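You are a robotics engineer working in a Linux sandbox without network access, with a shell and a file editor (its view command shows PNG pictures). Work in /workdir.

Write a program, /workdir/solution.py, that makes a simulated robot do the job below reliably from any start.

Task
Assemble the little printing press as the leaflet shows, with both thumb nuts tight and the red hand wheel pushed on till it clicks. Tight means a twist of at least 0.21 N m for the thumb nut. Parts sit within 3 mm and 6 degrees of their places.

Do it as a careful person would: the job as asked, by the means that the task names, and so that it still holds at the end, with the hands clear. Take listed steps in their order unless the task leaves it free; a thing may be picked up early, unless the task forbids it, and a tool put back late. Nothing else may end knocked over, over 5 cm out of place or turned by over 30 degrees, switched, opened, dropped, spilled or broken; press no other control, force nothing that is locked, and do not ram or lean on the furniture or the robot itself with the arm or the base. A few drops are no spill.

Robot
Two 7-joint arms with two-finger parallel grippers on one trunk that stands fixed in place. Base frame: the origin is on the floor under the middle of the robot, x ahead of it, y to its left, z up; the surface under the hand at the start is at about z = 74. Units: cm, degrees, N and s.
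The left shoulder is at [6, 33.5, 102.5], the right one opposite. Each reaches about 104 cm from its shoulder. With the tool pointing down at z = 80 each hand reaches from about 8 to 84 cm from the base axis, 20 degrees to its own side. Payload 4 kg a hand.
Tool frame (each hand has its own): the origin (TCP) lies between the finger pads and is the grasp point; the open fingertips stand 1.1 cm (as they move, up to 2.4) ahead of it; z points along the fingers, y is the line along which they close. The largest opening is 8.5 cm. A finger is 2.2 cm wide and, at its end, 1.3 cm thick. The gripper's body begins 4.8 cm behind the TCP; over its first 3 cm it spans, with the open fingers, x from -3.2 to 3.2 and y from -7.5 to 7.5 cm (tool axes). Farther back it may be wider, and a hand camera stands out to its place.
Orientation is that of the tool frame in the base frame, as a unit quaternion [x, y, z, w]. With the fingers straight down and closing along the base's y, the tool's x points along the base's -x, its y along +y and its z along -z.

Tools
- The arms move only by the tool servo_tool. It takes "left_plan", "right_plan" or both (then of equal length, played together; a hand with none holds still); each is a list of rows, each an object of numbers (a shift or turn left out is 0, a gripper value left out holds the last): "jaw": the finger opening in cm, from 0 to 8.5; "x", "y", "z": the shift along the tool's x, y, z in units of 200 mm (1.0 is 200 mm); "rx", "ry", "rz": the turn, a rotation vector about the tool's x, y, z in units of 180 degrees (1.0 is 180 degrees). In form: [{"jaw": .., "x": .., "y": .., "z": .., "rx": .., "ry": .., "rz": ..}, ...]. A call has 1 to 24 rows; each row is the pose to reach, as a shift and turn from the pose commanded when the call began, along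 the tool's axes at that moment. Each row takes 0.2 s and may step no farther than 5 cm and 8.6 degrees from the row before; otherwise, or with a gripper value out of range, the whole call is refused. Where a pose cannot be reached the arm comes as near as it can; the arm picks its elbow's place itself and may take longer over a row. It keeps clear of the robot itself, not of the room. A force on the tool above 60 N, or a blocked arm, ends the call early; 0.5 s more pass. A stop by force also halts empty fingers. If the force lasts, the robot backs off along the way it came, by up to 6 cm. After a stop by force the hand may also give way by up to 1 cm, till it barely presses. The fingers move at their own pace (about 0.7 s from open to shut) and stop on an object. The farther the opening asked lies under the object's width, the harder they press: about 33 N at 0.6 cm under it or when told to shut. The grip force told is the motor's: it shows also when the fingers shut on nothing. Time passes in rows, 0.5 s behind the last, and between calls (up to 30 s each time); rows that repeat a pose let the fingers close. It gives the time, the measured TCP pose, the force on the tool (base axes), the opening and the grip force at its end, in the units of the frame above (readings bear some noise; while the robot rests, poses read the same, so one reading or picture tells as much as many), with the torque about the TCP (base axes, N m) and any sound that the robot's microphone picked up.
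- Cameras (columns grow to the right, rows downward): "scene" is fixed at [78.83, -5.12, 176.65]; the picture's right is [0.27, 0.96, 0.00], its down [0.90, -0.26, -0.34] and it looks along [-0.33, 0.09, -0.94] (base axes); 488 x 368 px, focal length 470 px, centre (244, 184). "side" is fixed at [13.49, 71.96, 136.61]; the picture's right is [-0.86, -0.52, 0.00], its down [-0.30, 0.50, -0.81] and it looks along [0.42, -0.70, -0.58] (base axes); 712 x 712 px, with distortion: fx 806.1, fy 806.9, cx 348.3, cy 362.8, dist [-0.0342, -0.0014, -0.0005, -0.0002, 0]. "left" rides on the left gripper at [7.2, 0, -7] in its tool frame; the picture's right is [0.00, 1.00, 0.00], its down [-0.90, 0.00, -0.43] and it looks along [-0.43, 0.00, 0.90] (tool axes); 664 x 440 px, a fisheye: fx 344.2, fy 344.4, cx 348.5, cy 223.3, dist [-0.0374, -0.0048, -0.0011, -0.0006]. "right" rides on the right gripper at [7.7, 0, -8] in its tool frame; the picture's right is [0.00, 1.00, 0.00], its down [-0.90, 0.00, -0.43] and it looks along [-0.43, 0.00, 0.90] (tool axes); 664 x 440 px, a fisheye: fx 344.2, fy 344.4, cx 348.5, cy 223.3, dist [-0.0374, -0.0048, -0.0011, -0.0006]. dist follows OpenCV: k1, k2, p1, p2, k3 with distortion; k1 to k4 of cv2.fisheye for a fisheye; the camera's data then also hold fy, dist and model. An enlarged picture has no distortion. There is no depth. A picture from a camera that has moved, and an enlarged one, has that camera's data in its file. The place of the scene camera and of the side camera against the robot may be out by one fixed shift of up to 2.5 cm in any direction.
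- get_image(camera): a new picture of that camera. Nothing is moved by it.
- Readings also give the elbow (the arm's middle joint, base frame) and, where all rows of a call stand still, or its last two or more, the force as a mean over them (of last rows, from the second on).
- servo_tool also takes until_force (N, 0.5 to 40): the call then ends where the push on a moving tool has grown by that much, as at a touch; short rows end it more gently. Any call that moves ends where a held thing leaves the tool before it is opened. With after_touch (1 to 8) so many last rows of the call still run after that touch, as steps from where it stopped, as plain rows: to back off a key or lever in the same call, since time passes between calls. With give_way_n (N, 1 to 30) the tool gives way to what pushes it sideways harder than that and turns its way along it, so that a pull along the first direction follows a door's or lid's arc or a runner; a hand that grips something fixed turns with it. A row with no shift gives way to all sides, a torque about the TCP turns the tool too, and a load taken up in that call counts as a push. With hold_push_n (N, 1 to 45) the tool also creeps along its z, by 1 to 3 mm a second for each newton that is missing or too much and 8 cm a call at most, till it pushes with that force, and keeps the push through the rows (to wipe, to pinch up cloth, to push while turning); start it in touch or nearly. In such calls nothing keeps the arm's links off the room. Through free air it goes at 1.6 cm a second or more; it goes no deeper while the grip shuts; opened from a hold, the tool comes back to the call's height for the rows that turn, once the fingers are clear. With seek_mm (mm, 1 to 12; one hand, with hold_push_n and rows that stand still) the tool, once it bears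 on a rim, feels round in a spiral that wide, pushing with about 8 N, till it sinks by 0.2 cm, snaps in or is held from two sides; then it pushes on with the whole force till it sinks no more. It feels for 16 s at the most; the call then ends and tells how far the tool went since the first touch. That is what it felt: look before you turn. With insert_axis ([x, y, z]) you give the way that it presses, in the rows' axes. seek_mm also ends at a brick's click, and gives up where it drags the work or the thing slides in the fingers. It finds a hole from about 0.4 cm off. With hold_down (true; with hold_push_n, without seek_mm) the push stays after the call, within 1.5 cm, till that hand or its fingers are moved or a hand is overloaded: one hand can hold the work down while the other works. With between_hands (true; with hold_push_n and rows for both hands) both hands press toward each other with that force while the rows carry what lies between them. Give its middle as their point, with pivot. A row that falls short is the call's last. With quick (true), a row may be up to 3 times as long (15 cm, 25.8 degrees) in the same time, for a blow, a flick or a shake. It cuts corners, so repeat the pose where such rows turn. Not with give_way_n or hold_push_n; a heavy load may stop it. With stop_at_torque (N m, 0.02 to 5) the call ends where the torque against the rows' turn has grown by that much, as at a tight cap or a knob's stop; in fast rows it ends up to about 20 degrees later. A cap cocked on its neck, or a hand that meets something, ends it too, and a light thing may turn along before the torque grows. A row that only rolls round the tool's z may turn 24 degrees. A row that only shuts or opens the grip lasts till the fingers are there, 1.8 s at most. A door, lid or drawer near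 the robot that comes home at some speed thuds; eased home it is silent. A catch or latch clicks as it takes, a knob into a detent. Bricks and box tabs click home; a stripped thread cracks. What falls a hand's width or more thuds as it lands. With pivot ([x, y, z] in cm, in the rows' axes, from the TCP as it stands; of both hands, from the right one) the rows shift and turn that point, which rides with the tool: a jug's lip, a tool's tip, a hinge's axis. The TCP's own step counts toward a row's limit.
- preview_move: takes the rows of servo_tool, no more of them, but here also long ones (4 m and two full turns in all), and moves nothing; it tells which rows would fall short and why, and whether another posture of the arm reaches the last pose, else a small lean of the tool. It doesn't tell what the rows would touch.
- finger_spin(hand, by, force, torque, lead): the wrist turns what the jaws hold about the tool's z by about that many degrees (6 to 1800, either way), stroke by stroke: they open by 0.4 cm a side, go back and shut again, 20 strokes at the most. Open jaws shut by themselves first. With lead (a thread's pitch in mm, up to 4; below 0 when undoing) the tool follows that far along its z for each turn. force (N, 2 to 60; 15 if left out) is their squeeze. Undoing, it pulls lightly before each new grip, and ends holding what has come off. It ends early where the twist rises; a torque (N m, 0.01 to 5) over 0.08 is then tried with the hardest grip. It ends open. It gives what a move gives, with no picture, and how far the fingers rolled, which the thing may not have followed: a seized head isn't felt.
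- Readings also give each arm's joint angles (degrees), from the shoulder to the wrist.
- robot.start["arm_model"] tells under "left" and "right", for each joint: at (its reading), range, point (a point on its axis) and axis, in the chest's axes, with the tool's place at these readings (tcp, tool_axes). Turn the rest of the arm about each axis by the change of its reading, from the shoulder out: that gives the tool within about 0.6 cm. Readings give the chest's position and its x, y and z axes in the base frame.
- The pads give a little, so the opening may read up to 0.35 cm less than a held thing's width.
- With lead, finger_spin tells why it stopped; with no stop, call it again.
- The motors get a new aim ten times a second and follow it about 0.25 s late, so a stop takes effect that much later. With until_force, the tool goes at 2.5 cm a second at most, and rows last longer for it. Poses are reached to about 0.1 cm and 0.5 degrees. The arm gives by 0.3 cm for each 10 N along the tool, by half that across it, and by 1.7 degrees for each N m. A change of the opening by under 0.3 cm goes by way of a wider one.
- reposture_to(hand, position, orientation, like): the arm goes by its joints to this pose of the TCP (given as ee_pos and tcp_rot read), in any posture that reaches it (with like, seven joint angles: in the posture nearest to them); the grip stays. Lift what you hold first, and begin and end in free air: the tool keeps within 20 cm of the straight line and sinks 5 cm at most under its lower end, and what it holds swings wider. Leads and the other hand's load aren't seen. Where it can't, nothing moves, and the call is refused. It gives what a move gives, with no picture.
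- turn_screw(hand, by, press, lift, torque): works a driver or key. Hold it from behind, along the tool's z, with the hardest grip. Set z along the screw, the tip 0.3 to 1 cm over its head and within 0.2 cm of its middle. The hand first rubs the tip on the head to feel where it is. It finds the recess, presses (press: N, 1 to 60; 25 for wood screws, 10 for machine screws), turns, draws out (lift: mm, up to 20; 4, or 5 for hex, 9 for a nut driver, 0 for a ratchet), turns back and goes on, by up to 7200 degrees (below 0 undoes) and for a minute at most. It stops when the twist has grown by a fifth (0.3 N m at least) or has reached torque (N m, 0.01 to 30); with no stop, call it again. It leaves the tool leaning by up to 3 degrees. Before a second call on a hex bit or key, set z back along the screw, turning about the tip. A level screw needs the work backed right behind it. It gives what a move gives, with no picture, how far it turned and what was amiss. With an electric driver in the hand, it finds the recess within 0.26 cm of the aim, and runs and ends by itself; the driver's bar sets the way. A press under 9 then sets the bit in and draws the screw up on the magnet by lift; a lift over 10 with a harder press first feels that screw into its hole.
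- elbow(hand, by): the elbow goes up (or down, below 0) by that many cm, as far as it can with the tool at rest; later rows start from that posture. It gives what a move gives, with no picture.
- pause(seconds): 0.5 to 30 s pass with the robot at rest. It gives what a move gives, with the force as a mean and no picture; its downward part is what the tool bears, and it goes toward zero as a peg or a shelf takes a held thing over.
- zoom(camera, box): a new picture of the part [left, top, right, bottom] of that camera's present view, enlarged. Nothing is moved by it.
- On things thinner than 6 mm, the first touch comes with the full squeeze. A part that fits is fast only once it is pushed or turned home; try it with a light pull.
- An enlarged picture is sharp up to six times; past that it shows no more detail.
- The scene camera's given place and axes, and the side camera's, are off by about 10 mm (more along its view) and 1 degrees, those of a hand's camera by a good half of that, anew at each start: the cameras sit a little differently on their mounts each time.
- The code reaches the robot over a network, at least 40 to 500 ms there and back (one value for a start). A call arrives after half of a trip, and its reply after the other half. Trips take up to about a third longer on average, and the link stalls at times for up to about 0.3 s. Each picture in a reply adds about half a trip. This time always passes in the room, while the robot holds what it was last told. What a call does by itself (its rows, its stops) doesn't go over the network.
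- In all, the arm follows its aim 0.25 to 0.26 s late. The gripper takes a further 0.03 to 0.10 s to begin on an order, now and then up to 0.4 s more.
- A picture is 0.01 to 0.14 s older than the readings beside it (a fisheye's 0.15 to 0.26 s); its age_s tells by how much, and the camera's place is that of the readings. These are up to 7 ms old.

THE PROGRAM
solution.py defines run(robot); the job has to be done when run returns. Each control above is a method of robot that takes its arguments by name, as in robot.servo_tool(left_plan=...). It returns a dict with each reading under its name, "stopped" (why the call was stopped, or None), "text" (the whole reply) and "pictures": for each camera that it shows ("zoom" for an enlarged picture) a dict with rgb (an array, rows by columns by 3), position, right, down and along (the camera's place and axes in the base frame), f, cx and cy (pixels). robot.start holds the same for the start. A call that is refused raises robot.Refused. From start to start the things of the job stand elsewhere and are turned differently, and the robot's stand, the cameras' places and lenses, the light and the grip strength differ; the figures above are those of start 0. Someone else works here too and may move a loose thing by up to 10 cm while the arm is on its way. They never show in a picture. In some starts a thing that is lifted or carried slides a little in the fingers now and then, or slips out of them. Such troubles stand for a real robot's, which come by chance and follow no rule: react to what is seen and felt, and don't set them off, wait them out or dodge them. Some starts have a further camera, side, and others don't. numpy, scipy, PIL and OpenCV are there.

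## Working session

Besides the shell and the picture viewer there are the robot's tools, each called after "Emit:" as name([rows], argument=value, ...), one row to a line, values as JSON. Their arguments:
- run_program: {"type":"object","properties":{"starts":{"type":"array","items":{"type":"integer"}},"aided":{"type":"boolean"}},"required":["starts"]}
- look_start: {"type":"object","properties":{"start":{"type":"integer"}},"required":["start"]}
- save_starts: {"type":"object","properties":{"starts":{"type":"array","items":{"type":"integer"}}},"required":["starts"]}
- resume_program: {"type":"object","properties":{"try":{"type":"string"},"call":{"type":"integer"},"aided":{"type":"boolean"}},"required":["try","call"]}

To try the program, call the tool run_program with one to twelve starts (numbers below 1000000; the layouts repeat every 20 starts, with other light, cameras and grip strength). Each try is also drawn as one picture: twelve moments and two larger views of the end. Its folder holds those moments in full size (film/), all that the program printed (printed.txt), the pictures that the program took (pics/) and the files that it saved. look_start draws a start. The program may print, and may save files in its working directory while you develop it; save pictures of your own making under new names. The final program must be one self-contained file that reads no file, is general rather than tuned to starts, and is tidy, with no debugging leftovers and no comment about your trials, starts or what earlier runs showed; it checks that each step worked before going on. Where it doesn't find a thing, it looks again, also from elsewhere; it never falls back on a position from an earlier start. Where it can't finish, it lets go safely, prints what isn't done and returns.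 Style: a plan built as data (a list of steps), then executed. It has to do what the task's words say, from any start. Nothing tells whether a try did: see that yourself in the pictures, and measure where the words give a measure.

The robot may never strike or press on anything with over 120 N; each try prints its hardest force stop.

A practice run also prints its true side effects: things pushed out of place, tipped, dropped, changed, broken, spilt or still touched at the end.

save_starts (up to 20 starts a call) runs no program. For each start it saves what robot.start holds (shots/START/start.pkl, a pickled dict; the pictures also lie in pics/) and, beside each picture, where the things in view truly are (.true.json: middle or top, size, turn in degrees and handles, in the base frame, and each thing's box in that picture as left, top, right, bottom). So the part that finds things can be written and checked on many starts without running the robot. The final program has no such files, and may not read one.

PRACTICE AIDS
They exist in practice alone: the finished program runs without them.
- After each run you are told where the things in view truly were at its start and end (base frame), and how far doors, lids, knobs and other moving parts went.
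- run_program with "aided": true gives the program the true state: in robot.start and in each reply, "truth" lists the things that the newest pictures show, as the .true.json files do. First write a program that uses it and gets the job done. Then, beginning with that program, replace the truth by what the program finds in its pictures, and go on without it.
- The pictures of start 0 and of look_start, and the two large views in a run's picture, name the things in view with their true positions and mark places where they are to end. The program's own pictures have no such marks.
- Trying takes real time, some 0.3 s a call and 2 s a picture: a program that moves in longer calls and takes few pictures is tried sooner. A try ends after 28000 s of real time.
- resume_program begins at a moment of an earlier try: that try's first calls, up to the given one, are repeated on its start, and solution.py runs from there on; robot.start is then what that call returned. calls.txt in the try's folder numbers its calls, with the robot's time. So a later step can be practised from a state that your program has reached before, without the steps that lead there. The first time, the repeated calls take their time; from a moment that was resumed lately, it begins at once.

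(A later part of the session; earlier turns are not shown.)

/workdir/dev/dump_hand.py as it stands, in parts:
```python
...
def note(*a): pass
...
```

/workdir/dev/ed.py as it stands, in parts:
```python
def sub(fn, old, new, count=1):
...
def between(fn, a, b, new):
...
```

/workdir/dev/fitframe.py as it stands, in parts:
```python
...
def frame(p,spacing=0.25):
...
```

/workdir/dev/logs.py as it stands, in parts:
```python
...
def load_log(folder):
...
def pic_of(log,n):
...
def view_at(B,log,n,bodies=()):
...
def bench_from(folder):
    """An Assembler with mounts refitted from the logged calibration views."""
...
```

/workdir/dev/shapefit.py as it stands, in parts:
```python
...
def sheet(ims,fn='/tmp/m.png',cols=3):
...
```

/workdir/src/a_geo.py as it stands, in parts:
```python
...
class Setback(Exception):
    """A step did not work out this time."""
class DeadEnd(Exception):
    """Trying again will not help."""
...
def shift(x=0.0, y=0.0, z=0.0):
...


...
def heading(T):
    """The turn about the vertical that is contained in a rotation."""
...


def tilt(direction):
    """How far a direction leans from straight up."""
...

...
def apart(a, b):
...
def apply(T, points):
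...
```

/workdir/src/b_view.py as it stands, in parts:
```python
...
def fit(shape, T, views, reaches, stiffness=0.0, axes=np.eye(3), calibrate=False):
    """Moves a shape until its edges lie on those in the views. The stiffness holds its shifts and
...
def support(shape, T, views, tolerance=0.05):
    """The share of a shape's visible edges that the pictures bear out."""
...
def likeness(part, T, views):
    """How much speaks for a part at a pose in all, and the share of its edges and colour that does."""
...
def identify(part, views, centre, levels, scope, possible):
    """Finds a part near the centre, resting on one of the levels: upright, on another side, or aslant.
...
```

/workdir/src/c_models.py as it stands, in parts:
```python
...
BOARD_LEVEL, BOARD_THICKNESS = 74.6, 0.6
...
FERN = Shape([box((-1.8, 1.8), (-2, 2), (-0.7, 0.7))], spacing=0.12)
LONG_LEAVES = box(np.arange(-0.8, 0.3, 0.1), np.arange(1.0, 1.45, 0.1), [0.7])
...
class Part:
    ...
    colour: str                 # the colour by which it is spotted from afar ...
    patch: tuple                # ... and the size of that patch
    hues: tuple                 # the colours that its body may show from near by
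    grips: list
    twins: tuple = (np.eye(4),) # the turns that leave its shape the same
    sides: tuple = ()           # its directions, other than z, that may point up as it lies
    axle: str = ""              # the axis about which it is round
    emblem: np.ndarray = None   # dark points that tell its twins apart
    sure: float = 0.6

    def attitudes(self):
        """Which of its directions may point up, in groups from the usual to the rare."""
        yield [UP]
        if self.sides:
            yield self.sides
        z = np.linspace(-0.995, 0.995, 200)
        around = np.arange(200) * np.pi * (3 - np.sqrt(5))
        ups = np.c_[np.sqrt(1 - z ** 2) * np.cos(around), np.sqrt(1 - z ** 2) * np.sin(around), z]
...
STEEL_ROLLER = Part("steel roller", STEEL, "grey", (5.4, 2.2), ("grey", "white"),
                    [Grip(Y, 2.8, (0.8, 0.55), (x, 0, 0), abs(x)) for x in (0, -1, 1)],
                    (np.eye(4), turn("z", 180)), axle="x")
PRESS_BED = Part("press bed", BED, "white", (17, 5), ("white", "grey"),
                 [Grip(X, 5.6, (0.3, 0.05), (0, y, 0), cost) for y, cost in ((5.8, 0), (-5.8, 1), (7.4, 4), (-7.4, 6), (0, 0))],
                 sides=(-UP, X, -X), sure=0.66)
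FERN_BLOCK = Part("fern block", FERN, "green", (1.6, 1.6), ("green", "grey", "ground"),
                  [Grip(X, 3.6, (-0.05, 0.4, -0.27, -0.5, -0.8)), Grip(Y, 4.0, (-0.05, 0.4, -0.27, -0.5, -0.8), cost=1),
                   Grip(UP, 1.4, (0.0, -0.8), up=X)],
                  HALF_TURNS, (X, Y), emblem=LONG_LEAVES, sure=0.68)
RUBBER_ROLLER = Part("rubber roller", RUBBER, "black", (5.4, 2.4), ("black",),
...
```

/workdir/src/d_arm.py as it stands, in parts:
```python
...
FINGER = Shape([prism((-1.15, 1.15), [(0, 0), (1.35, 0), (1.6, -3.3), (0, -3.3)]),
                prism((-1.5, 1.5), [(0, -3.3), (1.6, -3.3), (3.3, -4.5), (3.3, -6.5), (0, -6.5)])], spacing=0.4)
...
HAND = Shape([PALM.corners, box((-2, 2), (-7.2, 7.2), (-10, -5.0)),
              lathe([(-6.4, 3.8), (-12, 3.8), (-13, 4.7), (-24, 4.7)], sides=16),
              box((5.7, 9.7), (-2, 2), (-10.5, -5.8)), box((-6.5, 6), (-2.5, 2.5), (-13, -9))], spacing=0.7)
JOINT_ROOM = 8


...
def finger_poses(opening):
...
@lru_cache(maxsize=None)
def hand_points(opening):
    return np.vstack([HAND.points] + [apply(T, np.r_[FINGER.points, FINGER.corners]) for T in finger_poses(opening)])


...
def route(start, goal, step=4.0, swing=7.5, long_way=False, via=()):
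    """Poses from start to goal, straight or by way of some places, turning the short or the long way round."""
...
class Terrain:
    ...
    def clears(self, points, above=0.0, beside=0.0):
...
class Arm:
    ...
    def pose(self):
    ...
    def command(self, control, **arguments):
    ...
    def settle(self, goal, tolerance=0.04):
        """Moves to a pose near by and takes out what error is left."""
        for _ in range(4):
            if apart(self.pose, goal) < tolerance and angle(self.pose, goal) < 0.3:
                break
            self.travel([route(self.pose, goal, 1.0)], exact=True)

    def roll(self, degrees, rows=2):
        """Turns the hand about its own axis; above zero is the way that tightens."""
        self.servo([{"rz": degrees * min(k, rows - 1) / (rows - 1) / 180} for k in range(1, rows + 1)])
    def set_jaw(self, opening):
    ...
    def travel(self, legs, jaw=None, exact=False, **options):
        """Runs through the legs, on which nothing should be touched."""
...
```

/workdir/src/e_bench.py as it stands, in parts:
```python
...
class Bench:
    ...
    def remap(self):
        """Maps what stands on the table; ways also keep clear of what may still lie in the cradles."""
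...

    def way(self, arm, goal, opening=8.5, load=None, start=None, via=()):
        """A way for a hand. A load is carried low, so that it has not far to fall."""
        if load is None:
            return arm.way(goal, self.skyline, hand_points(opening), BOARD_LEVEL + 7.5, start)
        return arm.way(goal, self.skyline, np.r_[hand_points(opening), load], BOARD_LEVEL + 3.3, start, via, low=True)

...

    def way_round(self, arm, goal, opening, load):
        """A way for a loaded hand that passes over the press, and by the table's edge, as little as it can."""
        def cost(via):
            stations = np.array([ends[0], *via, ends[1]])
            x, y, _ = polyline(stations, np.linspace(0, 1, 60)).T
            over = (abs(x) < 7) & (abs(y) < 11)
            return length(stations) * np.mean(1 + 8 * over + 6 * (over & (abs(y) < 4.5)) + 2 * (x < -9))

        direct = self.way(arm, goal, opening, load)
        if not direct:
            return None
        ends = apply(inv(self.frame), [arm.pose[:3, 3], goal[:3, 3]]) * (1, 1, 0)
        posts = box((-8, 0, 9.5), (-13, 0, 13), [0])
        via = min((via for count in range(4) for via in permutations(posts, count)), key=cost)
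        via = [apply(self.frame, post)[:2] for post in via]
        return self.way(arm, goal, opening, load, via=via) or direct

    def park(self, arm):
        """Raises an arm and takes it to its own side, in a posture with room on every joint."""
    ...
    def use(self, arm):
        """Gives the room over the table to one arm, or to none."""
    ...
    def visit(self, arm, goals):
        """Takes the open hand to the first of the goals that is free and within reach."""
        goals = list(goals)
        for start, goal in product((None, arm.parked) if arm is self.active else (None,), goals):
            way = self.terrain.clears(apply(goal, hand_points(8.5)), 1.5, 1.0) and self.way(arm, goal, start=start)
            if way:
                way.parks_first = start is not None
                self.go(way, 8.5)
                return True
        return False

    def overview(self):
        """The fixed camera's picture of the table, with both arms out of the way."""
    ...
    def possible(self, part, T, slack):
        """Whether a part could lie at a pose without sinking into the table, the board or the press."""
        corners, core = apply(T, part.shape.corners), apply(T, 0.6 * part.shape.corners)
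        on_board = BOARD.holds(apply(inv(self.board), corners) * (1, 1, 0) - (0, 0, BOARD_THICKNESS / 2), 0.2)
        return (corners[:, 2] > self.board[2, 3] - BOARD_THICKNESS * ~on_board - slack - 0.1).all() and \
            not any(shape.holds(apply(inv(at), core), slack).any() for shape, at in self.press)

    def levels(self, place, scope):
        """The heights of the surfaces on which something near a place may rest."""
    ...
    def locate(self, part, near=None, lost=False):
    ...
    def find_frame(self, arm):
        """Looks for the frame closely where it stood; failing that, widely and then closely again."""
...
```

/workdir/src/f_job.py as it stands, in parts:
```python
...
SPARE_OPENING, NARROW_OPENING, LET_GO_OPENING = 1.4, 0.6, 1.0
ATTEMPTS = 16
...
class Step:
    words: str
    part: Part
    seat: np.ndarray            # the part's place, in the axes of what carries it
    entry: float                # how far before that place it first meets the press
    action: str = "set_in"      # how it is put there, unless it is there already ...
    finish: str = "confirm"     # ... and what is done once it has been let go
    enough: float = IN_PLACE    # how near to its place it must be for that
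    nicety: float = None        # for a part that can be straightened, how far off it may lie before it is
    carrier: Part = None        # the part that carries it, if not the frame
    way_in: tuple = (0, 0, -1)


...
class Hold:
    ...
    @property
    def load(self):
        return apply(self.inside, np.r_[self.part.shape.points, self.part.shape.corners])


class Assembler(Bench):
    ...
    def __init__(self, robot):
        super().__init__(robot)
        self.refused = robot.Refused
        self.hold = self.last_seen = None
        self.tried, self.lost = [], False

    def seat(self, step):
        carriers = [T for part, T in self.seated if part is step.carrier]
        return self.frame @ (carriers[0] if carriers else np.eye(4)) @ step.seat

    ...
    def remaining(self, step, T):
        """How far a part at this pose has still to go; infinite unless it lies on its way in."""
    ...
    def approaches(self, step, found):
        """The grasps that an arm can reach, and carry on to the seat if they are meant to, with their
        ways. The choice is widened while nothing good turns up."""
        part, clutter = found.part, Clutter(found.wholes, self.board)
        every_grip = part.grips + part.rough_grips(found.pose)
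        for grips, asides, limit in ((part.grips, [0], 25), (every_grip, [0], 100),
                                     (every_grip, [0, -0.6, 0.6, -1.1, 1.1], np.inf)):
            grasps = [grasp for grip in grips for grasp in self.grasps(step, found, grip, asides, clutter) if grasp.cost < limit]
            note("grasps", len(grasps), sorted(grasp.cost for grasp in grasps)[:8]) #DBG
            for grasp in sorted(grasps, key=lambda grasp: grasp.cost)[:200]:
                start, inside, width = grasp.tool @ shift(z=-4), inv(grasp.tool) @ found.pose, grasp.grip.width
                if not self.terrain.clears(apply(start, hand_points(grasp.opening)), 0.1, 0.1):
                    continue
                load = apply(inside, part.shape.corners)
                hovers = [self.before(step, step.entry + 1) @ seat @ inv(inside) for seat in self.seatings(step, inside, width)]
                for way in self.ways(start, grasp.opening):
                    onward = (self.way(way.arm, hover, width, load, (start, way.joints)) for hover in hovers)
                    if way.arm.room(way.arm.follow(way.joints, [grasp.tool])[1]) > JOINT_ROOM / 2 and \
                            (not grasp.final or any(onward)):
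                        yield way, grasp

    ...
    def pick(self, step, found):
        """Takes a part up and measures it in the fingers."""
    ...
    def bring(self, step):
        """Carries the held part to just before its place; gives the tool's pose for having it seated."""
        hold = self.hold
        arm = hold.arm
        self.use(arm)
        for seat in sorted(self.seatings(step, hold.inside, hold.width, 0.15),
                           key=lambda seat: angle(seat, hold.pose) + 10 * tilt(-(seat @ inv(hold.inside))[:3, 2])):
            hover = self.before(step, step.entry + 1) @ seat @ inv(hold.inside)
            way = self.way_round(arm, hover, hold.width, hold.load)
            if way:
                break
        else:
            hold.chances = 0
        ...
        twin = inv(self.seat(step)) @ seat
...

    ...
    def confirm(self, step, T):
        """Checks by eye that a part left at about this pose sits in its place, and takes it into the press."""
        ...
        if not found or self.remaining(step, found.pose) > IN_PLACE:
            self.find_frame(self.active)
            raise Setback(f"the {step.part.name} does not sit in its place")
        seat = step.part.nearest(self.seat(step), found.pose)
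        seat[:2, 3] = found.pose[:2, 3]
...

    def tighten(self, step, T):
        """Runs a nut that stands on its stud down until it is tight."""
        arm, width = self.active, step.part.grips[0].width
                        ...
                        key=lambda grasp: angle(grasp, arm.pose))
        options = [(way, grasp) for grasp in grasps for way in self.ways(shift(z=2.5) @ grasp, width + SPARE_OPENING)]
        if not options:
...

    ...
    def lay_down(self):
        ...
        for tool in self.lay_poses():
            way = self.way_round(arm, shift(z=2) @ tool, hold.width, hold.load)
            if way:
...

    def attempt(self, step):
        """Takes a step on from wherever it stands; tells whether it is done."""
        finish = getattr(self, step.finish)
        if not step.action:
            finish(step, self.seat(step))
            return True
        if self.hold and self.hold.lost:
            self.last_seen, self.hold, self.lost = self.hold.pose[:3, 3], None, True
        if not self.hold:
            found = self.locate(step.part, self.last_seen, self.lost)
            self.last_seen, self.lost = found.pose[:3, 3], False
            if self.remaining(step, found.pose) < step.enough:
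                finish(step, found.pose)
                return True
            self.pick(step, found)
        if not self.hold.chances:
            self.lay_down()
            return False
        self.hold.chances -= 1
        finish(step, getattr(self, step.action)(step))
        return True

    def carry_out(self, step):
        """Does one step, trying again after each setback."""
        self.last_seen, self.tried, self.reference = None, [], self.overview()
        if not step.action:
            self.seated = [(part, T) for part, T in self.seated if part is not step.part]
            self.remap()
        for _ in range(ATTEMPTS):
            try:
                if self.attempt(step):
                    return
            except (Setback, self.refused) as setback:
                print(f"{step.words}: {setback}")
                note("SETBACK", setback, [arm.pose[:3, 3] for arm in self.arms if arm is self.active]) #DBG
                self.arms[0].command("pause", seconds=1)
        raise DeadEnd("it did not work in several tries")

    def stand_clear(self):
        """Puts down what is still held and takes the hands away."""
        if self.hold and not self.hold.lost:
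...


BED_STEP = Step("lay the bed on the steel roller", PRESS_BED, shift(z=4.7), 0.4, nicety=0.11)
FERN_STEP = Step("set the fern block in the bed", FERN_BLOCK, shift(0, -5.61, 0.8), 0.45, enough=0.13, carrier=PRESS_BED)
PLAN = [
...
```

```bash
cd /workdir; cat > /tmp/b.py <<'E'
exec(open('/workdir/dev/logs.py').read())
np.set_printoptions(precision=2,suppress=True,linewidth=200)
B,log,notes=bench_from('runs/020_start218')
B.leaflet=B.frame@shift(21.4,0,-0.6)
B.seated=[(STEEL_ROLLER,shift(z=2.7)),(PRESS_BED,shift(z=4.7))]; B.remap()
for n in (212,220,228):
    zs=[k for k in range(n-8,n+1) if log[k-1][0]=='zoom']
    views=[view_at(B,log,k,B.press) for k in zs]
    place=np.array([50.3,-5.9,79.9])
    lv=B.levels(place,1.8)
    for L in (lv, lv+[B.frame[2,3]+4.8]):
        T,s=identify(FERN_BLOCK,views,place,L,1.8,B.possible); print(n,zs,np.array(L),T[:3,3],heading(T),tilt(T[:3,2]),s)
    T=fit(FERN,B.frame@shift(-0.1,-5.94,5.5),views,(0.3,0.2,0.12,0.08,0.06)); print('   ',T[:3,3],support(FERN,T,views),likeness(FERN_BLOCK,T,views),B.possible(FERN_BLOCK,T,0.25))
E
python /tmp/b.py; cat /tmp/hand/log.txt
```

```text
212 [207, 211] [73.93 74.53 75.13 79.78] [50.1  -5.87 80.  ] 0.2576443282717946 1.0203865041951357 0.7040486902686105
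212 [207, 211] [73.93 74.53 75.13 79.78 79.33] [50.1  -5.87 80.  ] 0.2576443282717946 1.0203865041951357 0.7040486902686105
    [50.13 -5.91 79.86] 0.7012941232293369 (np.float64(113.96753099713172), np.float64(0.7012941232293369)) False
220 [215, 219] [73.93 74.53 75.13 79.78] [50.2  -5.85 80.05] 0.20772838213542855 0.4250266428050313 0.7340332210956978
220 [215, 219] [73.93 74.53 75.13 79.78 79.33] [50.2  -5.85 80.05] 0.20772838213542855 0.4250266428050313 0.7340332210956978
    [50.22 -5.89 80.  ] 0.7626080834778498 (np.float64(139.24503312683282), np.float64(0.7626080834778498)) False
228 [223, 227] [73.93 74.53 75.13 79.78] [50.17 -5.87 80.01] 0.21933499299314008 0.5927913906696124 0.8643498730977602
228 [223, 227] [73.93 74.53 75.13 79.78 79.33] [50.17 -5.87 80.01] 0.21933499299314008 0.5927913906696124 0.8643498730977602
    [50.17 -5.87 80.01] 0.8586811032656417 (np.float64(158.6654333274423), np.float64(0.8586811032656417)) True
The press is assembled.
017_start201 20 499
```

```bash
cd /workdir; grep -H "SETBACK" runs/0{17,20}_*/notes.txt | grep -v -E "start221|left the tool" | sed -E 's/runs\/(...)_start(...)\/notes.txt:/\1 \2 /; s/; the commanded pose.*\[\[/ [[/' | cut -c1-200; echo; grep -h " refit " runs/0{17,20}_*/notes.txt | awk '{print $NF}' | sort -n | head -20 | tr '\n' ' '; cat /tmp/hand/log.txt
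```

```text
017 200 #227 412s SETBACK the bearing has moved [[62.54 -2.69 82.01]]
017 202 #311 579s SETBACK the bearing does not sit in its place [[31.45 4.78 93.74]]
017 203 #87 210s SETBACK the steel roller caught on its way in [[45.12 5.03 87.97]]
017 203 #392 864s SETBACK the top plate cannot be made out in the fingers [[50.65 -16.88 80.65]]
017 205 #271 478s SETBACK the bearing has moved [[50.22 -25.06 82.06]]
017 206 #233 414s SETBACK the bearing has moved [[33.31 -32.79 82.02]]
017 207 #394 794s SETBACK the thumb nut has moved [[41.86 -35.69 81.7]]
017 209 #146 248s SETBACK the press bed does not sit in its place [[45.18 4.87 94.62]]
017 209 #315 567s SETBACK the fingers did not close on the bearing [[67.81 34.83 80.65]]
017 210 #115 199s SETBACK the press bed cannot be seated as it is held [[54.94 31.27 80.07]]
020 213 #162 263s SETBACK the fern block has moved [[56.66 -0.83 81.78]]
020 213 #229 346s SETBACK the fern block does not sit in its place [[46.36 -6.05 94.84]]
020 214 #412 599s SETBACK the fingers did not close on the bearing [[55.38 -28.61 81.23]]
020 215 #129 226s SETBACK the left arm was stopped: stopped in row 6 (left hand): the force on the tool changed by as much as was asked [[52.7 29.75 81.08]]
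020 215 #420 663s SETBACK the top plate has slipped out of the fingers [[45.31 0.03 89.92]]
020 216 #139 323s SETBACK the press bed caught on its way in [[45.22 20.09 82.39]]
020 216 #140 325s SETBACK the press bed cannot be seated as it is held [[45.22 20.1 82.38]]
020 216 #184 412s SETBACK the press frame had to be looked for [[44.57 21.68 94.81]]
020 216 #264 563s SETBACK the fern block does not sit in its place [[38.73 12.72 95.29]]
020 216 #319 657s SETBACK the fern block does not sit in its place [[38.91 12.74 95.45]]
020 216 #373 754s SETBACK the fern block does not sit in its place [[38.77 12.71 95.34]]
020 216 #419 877s SETBACK the fern block caught on its way in [[44.41 7.71 83.68]]
020 216 #437 936s SETBACK the fern block caught on its way in [[44.84 8.04 83.6]]
020 216 #500 1058s SETBACK the fern block does not sit in its place [[50.78 12.59 95.28]]
020 216 #537 1153s SETBACK the fern block caught on its way in [[45.35 8.47 83.66]]
020 216 #552 1210s SETBACK the fern block caught on its way in [[45.46 8.38 83.7]]
020 216 #597 1318s SETBACK the fern block caught on its way in [[44.92 7.82 83.59]]
020 216 #634 1374s SETBACK the fern block does not sit in its place [[50.62 12.67 95.38]]
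020 216 #648 1409s SETBACK the fern block has moved [[44.97 9.95 87.45]]
020 216 #714 1540s SETBACK the fern block does not sit in its place [[38.9 12.64 95.41]]
020 216 #765 1642s SETBACK the fern block does not sit in its place [[38.75 12.79 95.3]]
020 217 #325 487s SETBACK the right arm was stopped: stopped in row 6 (right hand): the force on the tool changed by as much as was asked [[33.95 -28.63 81.9]]
020 217 #347 508s SETBACK the right arm was stopped: stopped in row 3 (right hand): the force on the tool changed by as much as was asked [[34.96 -25.59 81.17]]
020 218 #201 355s SETBACK the fern block does not sit in its place [[48.33 9.36 93.49]]
020 220 #444 836s SETBACK the top plate has slipped out of the fingers [[40.51 -13.96 80.93]]
020 222 #205 310s SETBACK the left arm was stopped: stopped in row 4 (left hand): the force on the tool changed by as much as was asked [[50.83 6.76 81.72]]
020 222 #387 583s SETBACK the fingers did not close on the bearing [[27.49 -22.85 83.97]]

0.21 0.47 0.48 0.5 0.51 0.51 0.52 0.53 0.53 0.53 0.53 0.54 0.55 0.57 0.58 0.59 0.59 0.59 0.6 0.61 The press is assembled.
017_start201 20 499
```

```bash
cd /workdir; for a in "215 122 140" "217 305 375" "222 195 225" "222 365 410"; do set -- $a; echo "== $1"; grep '^#' runs/020_start$1/notes.txt | awk -v a=$2 -v b=$3 '{n=substr($1,2)+0; if(n>=a&&n<=b)print}' | grep -v -E "parked|refit|entry" | sed -E 's/; the commanded pose.*\[\[/ [[/' | cut -c1-190; done; top -bn1 | head -12; cat /tmp/hand/log.txt
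```

```text
== 215
#125 220s again [0.01 0.01 0.01] 0.88
#129 226s SETBACK the left arm was stopped: stopped in row 6 (left hand): the force on the tool changed by as much as was asked [[52.7 29.75 81.08]]
#140 237s examined press bed [59.68 27.7 75.12] [59.67 27.71 75.12] 73.15 0.29 0.88 left [8.7 55.7 36.7 50.8 -24.3 88.5 -145.1]
#140 237s grasps 5 [1.52 1.52 8.52 8.52 22.02]
#140 237s grasp left [54.12 29.4 77.07] -16.85 0.29 5.6 7 True 1.52
== 217
#316 474s examined bearing [33.36 -28.78 75.93] [33.93 -28.8 75.36] 159.83 0.88 0.82 right [23.1 8.1 1.3 136 7.3 37.7 -117.3]
#316 474s grasps 22 [10.57 10.57 11.68 11.68 11.73 11.73 12.37 12.37]
#316 474s grasp right [33.96 -28.78 77.94] 69.83 0.88 2.1 3.5 True 10.57
#322 482s again [-0 0 0] 0.81
#325 487s SETBACK the right arm was stopped: stopped in row 6 (right hand): the force on the tool changed by as much as was asked [[33.95 -28.63 81.9]]
#335 494s examined bearing [33.93 -28.8 75.36] [33.92 -28.81 75.35] 159.7 1.35 0.79 right [39.6 32 13.1 105.1 5.7 56.7 -141.5]
#335 494s grasps 3 [20.78 23.28 24.28]
#335 494s grasp right [34.35 -27.51 77.75] 69.34 29.76 2.1 3.5 True 20.78
#343 503s again [-0 0 -0.01] 0.74
#347 508s SETBACK the right arm was stopped: stopped in row 3 (right hand): the force on the tool changed by as much as was asked [[34.96 -25.59 81.17]]
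#357 518s examined bearing [33.92 -28.81 75.35] [33.9 -28.84 75.37] 159.48 1.06 0.78 right [47 29.8 15.6 110.4 3.4 54.7 -145.9]
#357 518s grasps 4 [12.33 12.33 17.33 17.33]
#357 518s grasps 632 [12.33 12.33 17.33 17.33 25.09 25.09 26.09 26.09]
#357 518s grasp right [33.93 -28.86 77.39] 159.48 1.06 2 3.4 False 25.09
#362 529s again [0 0.01 0.01] 0.76
#365 534s shut [0.11 0.01 -0.04] 2.02 [0.2 0.6 -0.5]
#368 537s in hand [-0.19 -0.01 2.04] moved [-0.07 -0.01 -0.01] [-0.03 1.22 -0.23] 0.85 2.02
#372 550s laid [43.22 -37 75.38] 0.12 [-0.06 0.1 -0.04] 0.92
== 222
#197 294s examined fern block [50.47 6.94 75.92] [50.37 6.73 75.34] 32.77 3.97 0.75 left [31.4 36.3 -11.3 89.7 12.8 51.3 -48.2]
#197 294s grasps 26 [1.33 1.33 4.17 4.17 7.83 7.83 7.88 7.88]
#197 294s grasp left [50.53 6.73 77.64] 32.77 3.97 4 5.4 True 1.33
#201 304s again [0 0 -0.02] 0.93
#205 310s SETBACK the left arm was stopped: stopped in row 4 (left hand): the force on the tool changed by as much as was asked [[50.83 6.76 81.72]]
#215 318s examined fern block [50.37 6.73 75.34] [50.41 6.7 75.22] 32.98 0.23 0.78 left [-13.3 58.6 -54.3 73.4 30 76 110.2]
#215 318s grasps 10 [14.1 15.1 19.2 19.2 20.1 21.02 21.02 21.1]
#215 318s grasp left [51.16 5.52 77.65] -56.96 29.96 3.6 5 True 14.1
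#225 338s again [0 -0 -0.01] 0.8
== 222
#371 550s examined bearing [30.37 -26.66 75.92] [30.21 -25.99 75.43] 120.08 0.5 0.79 right [58.8 14.4 12.7 134.1 12.2 45.5 -145.7]
#371 550s grasps 10 [11.84 12.34 17.54 17.54 18.34 18.84 20.29 20.29]
#371 550s grasp left [29 -26.68 77.81] -149.87 30.46 2.1 3.5 True 11.84
#381 574s again [-0.01 0.01 -0.01] 0.66
#385 581s shut [3.71 -4.07 -4.99] 0 [0.6 0.1 0.4]
#387 583s SETBACK the fingers did not close on the bearing [[27.49 -22.85 83.97]]
#398 604s examined bearing [30.21 -25.99 75.43] [30.2 -25.97 75.43] 120.39 0.79 0.8 right [69.6 16.2 23.8 134.3 8.4 44 -142.5]
#398 604s grasps 2 [24.57 24.57]
#398 604s grasp left [30.17 -25.97 78.01] 30.39 0.79 2.1 3.5 True 24.57
#404 626s again [0.01 -0 -0.01] 0.78
#407 631s shut [0.09 -0.1 -0.02] 2.07 [0.1 0.8 0.5]
#410 634s in hand [-0.08 0.02 2.6] moved [0 0.02 0] [0.27 -0.18 0.42] 0.82 2.07
top - 21:30:27 up  4:51,  0 users,  load average: 2.50, 2.05, 1.11
Tasks: 78 total, 3 running, 75 sleep, 0 d-sleep, 0 stopped, 0 zombie
%Cpu(s): 73.6 us,  3.8 sy,  0.0 ni,  0.0 id,  0.0 wa,  0.0 hi,  0.0 si, 22.6 st 
MiB Mem :   3987.3 total,   3070.0 free,    659.4 used,    492.4 buff/cache     
MiB Swap:      0.0 total,      0.0 free,      0.0 used.   3327.8 avail Mem 

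  PID USER      PR  NI    VIRT    RES    SHR S  %CPU  %MEM     TIME+ COMMAND
 3901 agent     20   0  469740 172316  53832 R  74.0   4.2   4:59.08 python3.13
 3922 agent     20   0  512332 215296  53724 R  64.8   5.3   1:49.93 python3.13
    1 root      10 -10   67724  13544   9992 S   4.6   0.3   2:20.58 process_a+
 3984 agent     20   0    8484   5636   3376 R   4.6   0.1   0:00.02 top
    2 root      20   0       0      0      0 S   0.0   0.0   0:00.00 kthreadd
The press is assembled.
017_start201 20 499
slide the far bearing in: the bearing has moved
The press is assembled.
017_start200 20 512
```

```bash
cd /workdir; cat > /tmp/a.py <<'E'
exec(open('/workdir/dev/logs.py').read())
np.set_printoptions(precision=2,suppress=True,linewidth=200)
ims=[];lab=[]
for s,a,b,h in ((215,123,129,'left'),(217,320,325,'right'),(217,341,347,'right'),(222,199,205,'left'),(222,378,387,'left')):
    st,log=load_log(f'runs/020_start{s}')
    print(s)
    for n in range(a,b+1):
        name,kw,r=log[n-1]
        if name=='zoom': ims.append(np.ascontiguousarray(pic_of(log,n)['rgb'][:,:,::-1])); lab.append(f'{s} {n}'); continue
        print(n,name,{k:(len(v) if 'plan' in k else v) for k,v in kw.items()}, r.get('t'), r.get(h+'_ee_pos'), r.get(h+'_ft_force'),r.get(h+'_torque'),r.get(h+'_finger_gap'), (r.get('stopped') or '')[:20], r['text'].split('\n')[-1][:150] if 'chest axes' not in r['text'].split('\n')[-1] and not r['stopped'] else '')
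    n=next(k for k in range(a,0,-1) if log[k-1][0]=='get_image'); ims.append(np.ascontiguousarray(pic_of(log,n)['rgb'][:,:,::-1])); lab.append(f'{s} {n}')
sheet(ims,cols=4,size=450,labels=lab)
E
python /tmp/a.py
```

```text
215
123 servo_tool {'left_plan': 1} 218.8 [52.62, 29.83, 81.1] [0.8, 0.4, 0.0] [-0.02, -0.02, 0.02] 6.99  
124 pause {'seconds': 0.5} 219.9 [52.61, 29.84, 81.08] [0.9, 0.1, -0.1] [0.0, -0.03, 0.0] 6.99  
126 servo_tool {'left_plan': 6, 'until_force': 5} 222.2 [52.46, 29.88, 78.33] [-0.6, 0.5, -0.4] [0.0, 0.02, 0.0] 6.99  
127 servo_tool {'left_plan': 6, 'until_force': 5} 224.5 [52.44, 29.83, 77.22] [-0.4, 0.5, -0.2] [-0.03, 0.01, 0.02] 6.99 stopped in row 6 (le 
128 servo_tool {'left_plan': 1} 225.4 [52.46, 29.82, 77.26] [0.2, 0.1, 0.1] [0.0, 0.03, 0.01] 6.99  
129 servo_tool {'left_plan': 2} 226.5 [52.7, 29.75, 81.08] [-1.5, 0.4, -0.5] [-0.03, 0.0, -0.01] 6.99  
217
320 servo_tool {'right_plan': 1} 481.4 [33.91, -28.76, 81.99] [0.2, 0.7, 0.3] [0.01, -0.05, 0.02] 3.57  
321 pause {'seconds': 0.5} 482.5 [33.91, -28.68, 81.99] [-0.1, -0.8, -0.3] [-0.05, -0.02, -0.02] 3.57  
323 servo_tool {'right_plan': 6, 'until_force': 5} 484.8 [33.87, -28.72, 79.6] [-1.0, 0.5, 1.1] [0.02, -0.02, -0.02] 3.57 stopped in row 6 (ri 
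324 servo_tool {'right_plan': 1} 485.6 [33.87, -28.72, 79.6] [-0.6, 0.8, 1.0] [0.04, -0.04, -0.01] 3.57  
325 servo_tool {'right_plan': 2} 486.6 [33.95, -28.63, 81.9] [0.2, 0.2, 0.5] [0.04, 0.05, -0.02] 3.57  
217
341 servo_tool {'right_plan': 1} 502.3 [34.91, -25.66, 81.24] [-0.2, 0.1, 0.2] [0.03, 0.01, -0.03] 3.54  
342 pause {'seconds': 0.5} 503.3 [34.92, -25.67, 81.25] [-0.5, 0.6, -0.4] [0.01, 0.01, -0.01] 3.54  
344 servo_tool {'right_plan': 6, 'until_force': 5} 505.3 [34.6, -26.91, 78.89] [0.6, 0.8, 2.6] [-0.06, -0.05, -0.01] 3.57  
345 servo_tool {'right_plan': 6, 'until_force': 5} 506.6 [34.61, -26.88, 78.75] [0.0, -0.7, -0.3] [0.01, 0.0, 0.0] 3.49 stopped in row 3 (ri 
346 servo_tool {'right_plan': 1} 507.4 [34.59, -26.88, 78.76] [0.4, 0.4, -0.3] [-0.02, -0.02, 0.02] 3.49  
347 servo_tool {'right_plan': 2} 508.3 [34.96, -25.59, 81.17] [-0.5, 1.4, -0.2] [-0.03, 0.02, 0.01] 3.49  
222
199 servo_tool {'left_plan': 2} 303.4 [50.85, 6.67, 81.53] [0.8, -0.6, 0.2] [0.02, 0.02, -0.02] 5.44  
200 pause {'seconds': 0.5} 304.5 [50.86, 6.69, 81.56] [0.0, 0.2, 0.0] [0.02, -0.03, 0.01] 5.44  
202 servo_tool {'left_plan': 6, 'until_force': 5} 306.6 [50.52, 6.66, 78.67] [-0.2, 1.1, -0.3] [-0.01, -0.03, 0.0] 5.44  
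203 servo_tool {'left_plan': 5, 'until_force': 5} 308.1 [50.53, 6.58, 78.27] [-0.6, 0.1, 1.0] [0.0, 0.02, -0.03] 5.44 stopped in row 4 (le 
204 servo_tool {'left_plan': 1} 308.9 [50.49, 6.66, 78.28] [0.5, 0.2, 0.8] [-0.03, 0.0, -0.01] 5.44  
205 servo_tool {'left_plan': 2} 309.9 [50.83, 6.76, 81.72] [0.5, 0.3, 0.7] [-0.02, -0.01, -0.02] 5.44  
222
378 servo_tool {'left_plan': 6} 572.4 [27.36, -22.62, 84.42] [0.0, 0.3, -0.1] [0.0, 0.0, 0.0] 3.49  
379 servo_tool {'left_plan': 6} 573.2 [27.36, -22.62, 84.42] [0.4, -0.3, 0.9] [0.02, 0.01, -0.01] 3.49  
380 pause {'seconds': 0.5} 574.3 [27.36, -22.62, 84.42] [0.5, 0.0, -0.1] [0.03, -0.02, 0.0] 3.49  
382 servo_tool {'left_plan': 15, 'until_force': 5} 575.4 [27.36, -22.62, 84.42] [-0.2, -0.2, 0.1] [0.0, -0.01, -0.02] 3.49  
383 servo_tool {'left_plan': 22, 'until_force': 5} 578.6 [27.49, -22.84, 83.94] [-0.2, 0.0, -0.3] [0.03, 0.03, -0.02] 3.49  
384 servo_tool {'left_plan': 11, 'until_force': 5} 579.4 [27.49, -22.85, 83.97] [0.2, 0.4, -0.1] [0.03, -0.03, 0.01] 3.49  
385 servo_tool {'left_plan': 1} 580.6 [27.49, -22.85, 83.97] [0.6, 0.1, 0.4] [0.02, 0.01, -0.01] 0.0  
386 servo_tool {'left_plan': 1} 581.8 [27.49, -22.85, 83.97] [0.0, 0.4, 0.1] [-0.02, -0.02, 0.02] 3.49  
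387 servo_tool {'left_plan': 3} 582.6 [27.49, -22.85, 83.97] [0.5, -0.4, -0.7] [0.02, -0.04, 0.01] 3.49  
```

View /tmp/m.png

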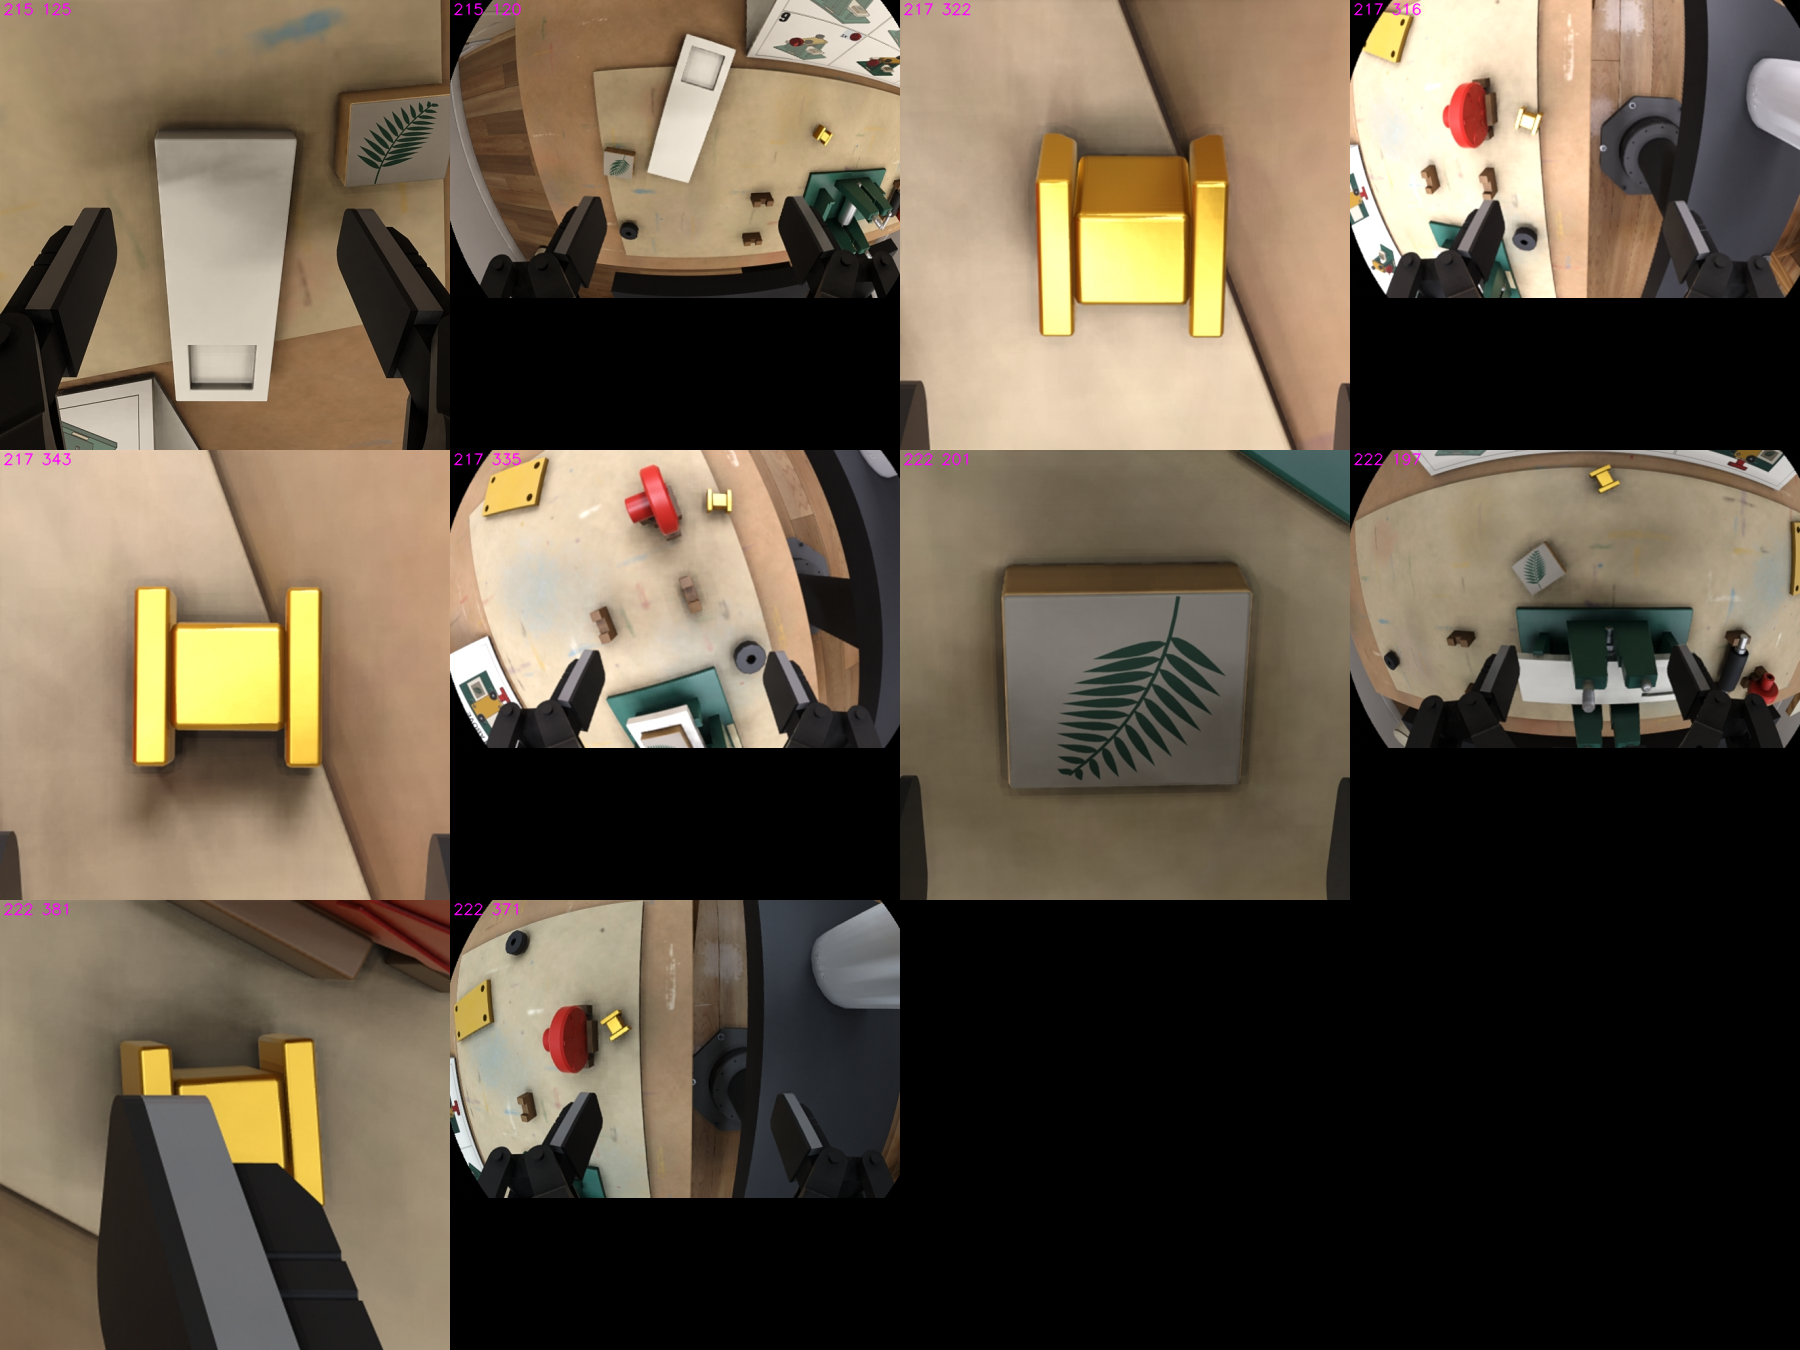

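```bash
cd /workdir; pkill xargs; sleep 1; pgrep -af dump_hand | grep -v timeout; (while pgrep -f "dump_hand.py runs/017_start20[23]" >/dev/null; do sleep 3; done; for s in 020_start218 020_start216 017_start206 017_start208 020_start213 020_start219 020_start223 020_start215 017_start210 020_start212; do echo runs/$s; done | xargs -P2 -n1 timeout 1500 python dev/dump_hand.py >> /tmp/hand/log.txt 2>&1 ) > /dev/null 2>&1 &
cat dev/ed.py; cp -r src dev/src_v6
```

```text
def sub(fn, old, new, count=1):
    fn='/workdir/src/'+fn if not fn.startswith('/') else fn
    s=open(fn).read(); assert old in s, (fn, old[:60]); open(fn,'w').write(s.replace(old,new,count))
def between(fn, a, b, new):
    fn='/workdir/src/'+fn
    s=open(fn).read(); i=s.index(a); j=s.index(b,i+1) if b else len(s); open(fn,'w').write(s[:i]+new+s[j:])
```

```bash
cd /workdir; cat > /tmp/e.py <<'E'
exec(open('/workdir/dev/ed.py').read())
# A: an empty hand flies as if it had every opening at once, and changes its opening only up there
sub('d_arm.py','''def hand_points(opening):
    return np.vstack([HAND.points] + [apply(T, np.r_[FINGER.points, FINGER.corners]) for T in finger_poses(opening)])
''','''def hand_points(*openings):
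    """Points of the hand, with the fingers at each of the openings."""
    fingers = [apply(T, np.r_[FINGER.points, FINGER.corners]) for opening in openings for T in finger_poses(opening)]
    return np.vstack([HAND.points, *fingers])
''')
sub('d_arm.py','JOINT_ROOM = 8\n','ALL_OPENINGS = (0.0, 3.0, 6.0, 8.5)\nJOINT_ROOM = 8\n')
between('e_bench.py','    def way(self, arm, goal','    def way_round','''    def way(self, arm, goal, start=None, laden=None, via=()):
        """A way for an empty hand, or for one with these points of hand and load. A load is carried
        low, so that it has not far to fall."""
        if laden is None:
            return arm.way(goal, self.skyline, hand_points(*ALL_OPENINGS), BOARD_LEVEL + 7.5, start)
        return arm.way(goal, self.skyline, laden, BOARD_LEVEL + 3.3, start, via, low=True)

    def ways(self, goal):
        """Ways to a goal for an empty hand: for the arm at work from where it is, then for either
        arm from its parking place."""
        arms = sorted(self.arms, key=lambda arm: (arm is not self.active, -arm.side * goal[1, 3]))
        for arm, start in [(arm, None) for arm in arms if arm is self.active] + [(arm, arm.parked) for arm in arms]:
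            way = self.way(arm, goal, start)
            if way:
                way.parks_first = start is not None
                yield way

    def go(self, way, opening):
        """Takes an empty hand along a way; the fingers move only where they are clear of everything."""
        arm, (up, across, down) = way.arm, way.legs
        if way.parks_first and arm is self.active:
            self.park(arm)
        self.use(arm)
        arm.travel([up])
        arm.travel([across], opening)
        if abs(arm.gap - opening) > 0.3:
            arm.set_jaw(opening)
        arm.travel([down])

''')
sub('e_bench.py','def way_round(self, arm, goal, opening, load):','def way_round(self, arm, goal, laden):')
sub('e_bench.py','direct = self.way(arm, goal, opening, load)','direct = self.way(arm, goal, laden=laden)')
sub('e_bench.py','return self.way(arm, goal, opening, load, via=via) or direct','return self.way(arm, goal, laden=laden, via=via) or direct')
sub('e_bench.py','''            way = self.terrain.clears(apply(goal, hand_points(8.5)), 1.5, 1.0) and self.way(arm, goal, start=start)
''','''            free = self.terrain.clears(apply(goal, hand_points(*ALL_OPENINGS)), 1.5, 1.0)
            way = free and self.way(arm, goal, start)
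''')
sub('f_job.py','''    def load(self):
        return apply(self.inside, np.r_[self.part.shape.points, self.part.shape.corners])
''','''    def points(self):
        """Points of the hand and of the part in it."""
        return np.r_[hand_points(self.width), apply(self.inside, np.r_[self.part.shape.points, self.part.shape.corners])]
''')
sub('f_job.py','load = apply(inside, part.shape.corners)','laden = np.r_[hand_points(width), apply(inside, part.shape.corners)]')
sub('f_job.py','for way in self.ways(start, grasp.opening):','for way in self.ways(start):')
sub('f_job.py','self.way(way.arm, hover, width, load, (start, way.joints))','self.way(way.arm, hover, (start, way.joints), laden)')
sub('f_job.py','self.way_round(arm, hover, hold.width, hold.load)','self.way_round(arm, hover, hold.points)')
sub('f_job.py','self.way_round(arm, shift(z=2) @ tool, hold.width, hold.load)','self.way_round(arm, shift(z=2) @ tool, hold.points)')
sub('f_job.py','self.ways(shift(z=2.5) @ grasp, width + SPARE_OPENING)]','self.ways(shift(z=2.5) @ grasp)]')
# D
sub('d_arm.py','''            self.travel([route(self.pose, goal, 1.0)], exact=True)
''','''            self.travel([route(self.pose, goal, 1.0)], exact=True)
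        if apart(self.pose, goal) > 0.8:
            raise Setback(f"the {self.name} arm has fallen short of its goal")
''')
# C
sub('c_models.py','''    sure: float = 0.6
''','''    sure: float = 0.6           # the score at which it counts as recognised
    sinks: float = 0.0          # the depth of the pocket that it may sit in
''')
sub('c_models.py','emblem=LONG_LEAVES, sure=0.68)','emblem=LONG_LEAVES, sure=0.68, sinks=0.45)')
sub('e_bench.py','apply(T, 0.6 * part.shape.corners)','apply(shift(z=part.sinks) @ T, 0.6 * part.shape.corners)')
# B
sub('f_job.py','''    carrier: Part = None        # the part that carries it, if not the frame
''','''    carrier: "Step" = None      # the step that seats what carries it, if that is not the frame
''')
sub('f_job.py','carriers = [T for part, T in self.seated if part is step.carrier]','carriers = [T for part, T in self.seated if step.carrier and part is step.carrier.part]')
sub('f_job.py','self.tried, self.lost = [], False','self.tried, self.lost, self.doubtful = [], False, False')
sub('f_job.py','''            self.find_frame(self.active)
            raise Setback(f"the {step.part.name} does not sit in its place")
''','''            self.doubtful = True
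            raise Setback(f"the {step.part.name} does not sit in its place")
''')
sub('f_job.py','''    def tighten(self, step, T):
''','''    def review(self, step):
        """Measures a seated part anew, and straightens it if it has strayed."""
        known, self.seated = self.seated, [(part, T) for part, T in self.seated if part is not step.part]
        try:
            self.remap()
            self.confirm(step, self.seat(step))
        except (Setback, self.refused):
            self.seated = known
            self.remap()
            raise

    def tighten(self, step, T):
''')
between('f_job.py','    def attempt(self, step):','    def stand_clear','''    def attempt(self, step):
        """Takes a step on from wherever it stands; tells whether it is done."""
        finish = getattr(self, step.finish)
        if self.hold and self.hold.lost:
            self.last_seen, self.hold, self.lost = self.hold.pose[:3, 3], None, True
        if self.doubtful and not self.hold:
            self.find_frame(self.active)
            if step.carrier:
                self.review(step.carrier)
            self.doubtful = False
        if not step.action:
            self.review(step)
            return True
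        if not self.hold:
            found = self.locate(step.part, self.last_seen, self.lost)
            self.last_seen, self.lost = found.pose[:3, 3], False
            if self.remaining(step, found.pose) < step.enough:
                finish(step, found.pose)
                return True
            self.pick(step, found)
        if not self.hold.chances:
            self.lay_down()
            return False
        self.hold.chances -= 1
        finish(step, getattr(self, step.action)(step))
        return True

    def carry_out(self, step):
        """Does one step, trying again after each setback."""
        self.last_seen, self.tried, self.reference = None, [], self.overview()
        for _ in range(ATTEMPTS):
            try:
                if self.attempt(step):
                    return
            except (Setback, self.refused) as setback:
                print(f"{step.words}: {setback}")
                note("SETBACK", setback, [arm.pose[:3, 3] for arm in self.arms if arm is self.active]) #DBG
                self.arms[0].command("pause", seconds=1)
        raise DeadEnd("it did not work in several tries")

''')
sub('f_job.py','carrier=PRESS_BED)','carrier=BED_STEP)')
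E
python /tmp/e.py; grep -n "\.load\b\|ways(\|self.way(" src/*.py; cat /tmp/hand/log.txt | grep start
```

```text
src/e_bench.py:48:    def ways(self, goal):
src/e_bench.py:53:            way = self.way(arm, goal, start)
src/e_bench.py:78:        direct = self.way(arm, goal, laden=laden)
src/e_bench.py:85:        return self.way(arm, goal, laden=laden, via=via) or direct
src/e_bench.py:114:            way = free and self.way(arm, goal, start)
src/f_job.py:142:                for way in self.ways(start):
src/f_job.py:143:                    onward = (self.way(way.arm, hover, (start, way.joints), laden) for hover in hovers)
src/f_job.py:351:        options = [(way, grasp) for grasp in grasps for way in self.ways(shift(z=2.5) @ grasp)]
017_start201 20 499
017_start200 20 512
```

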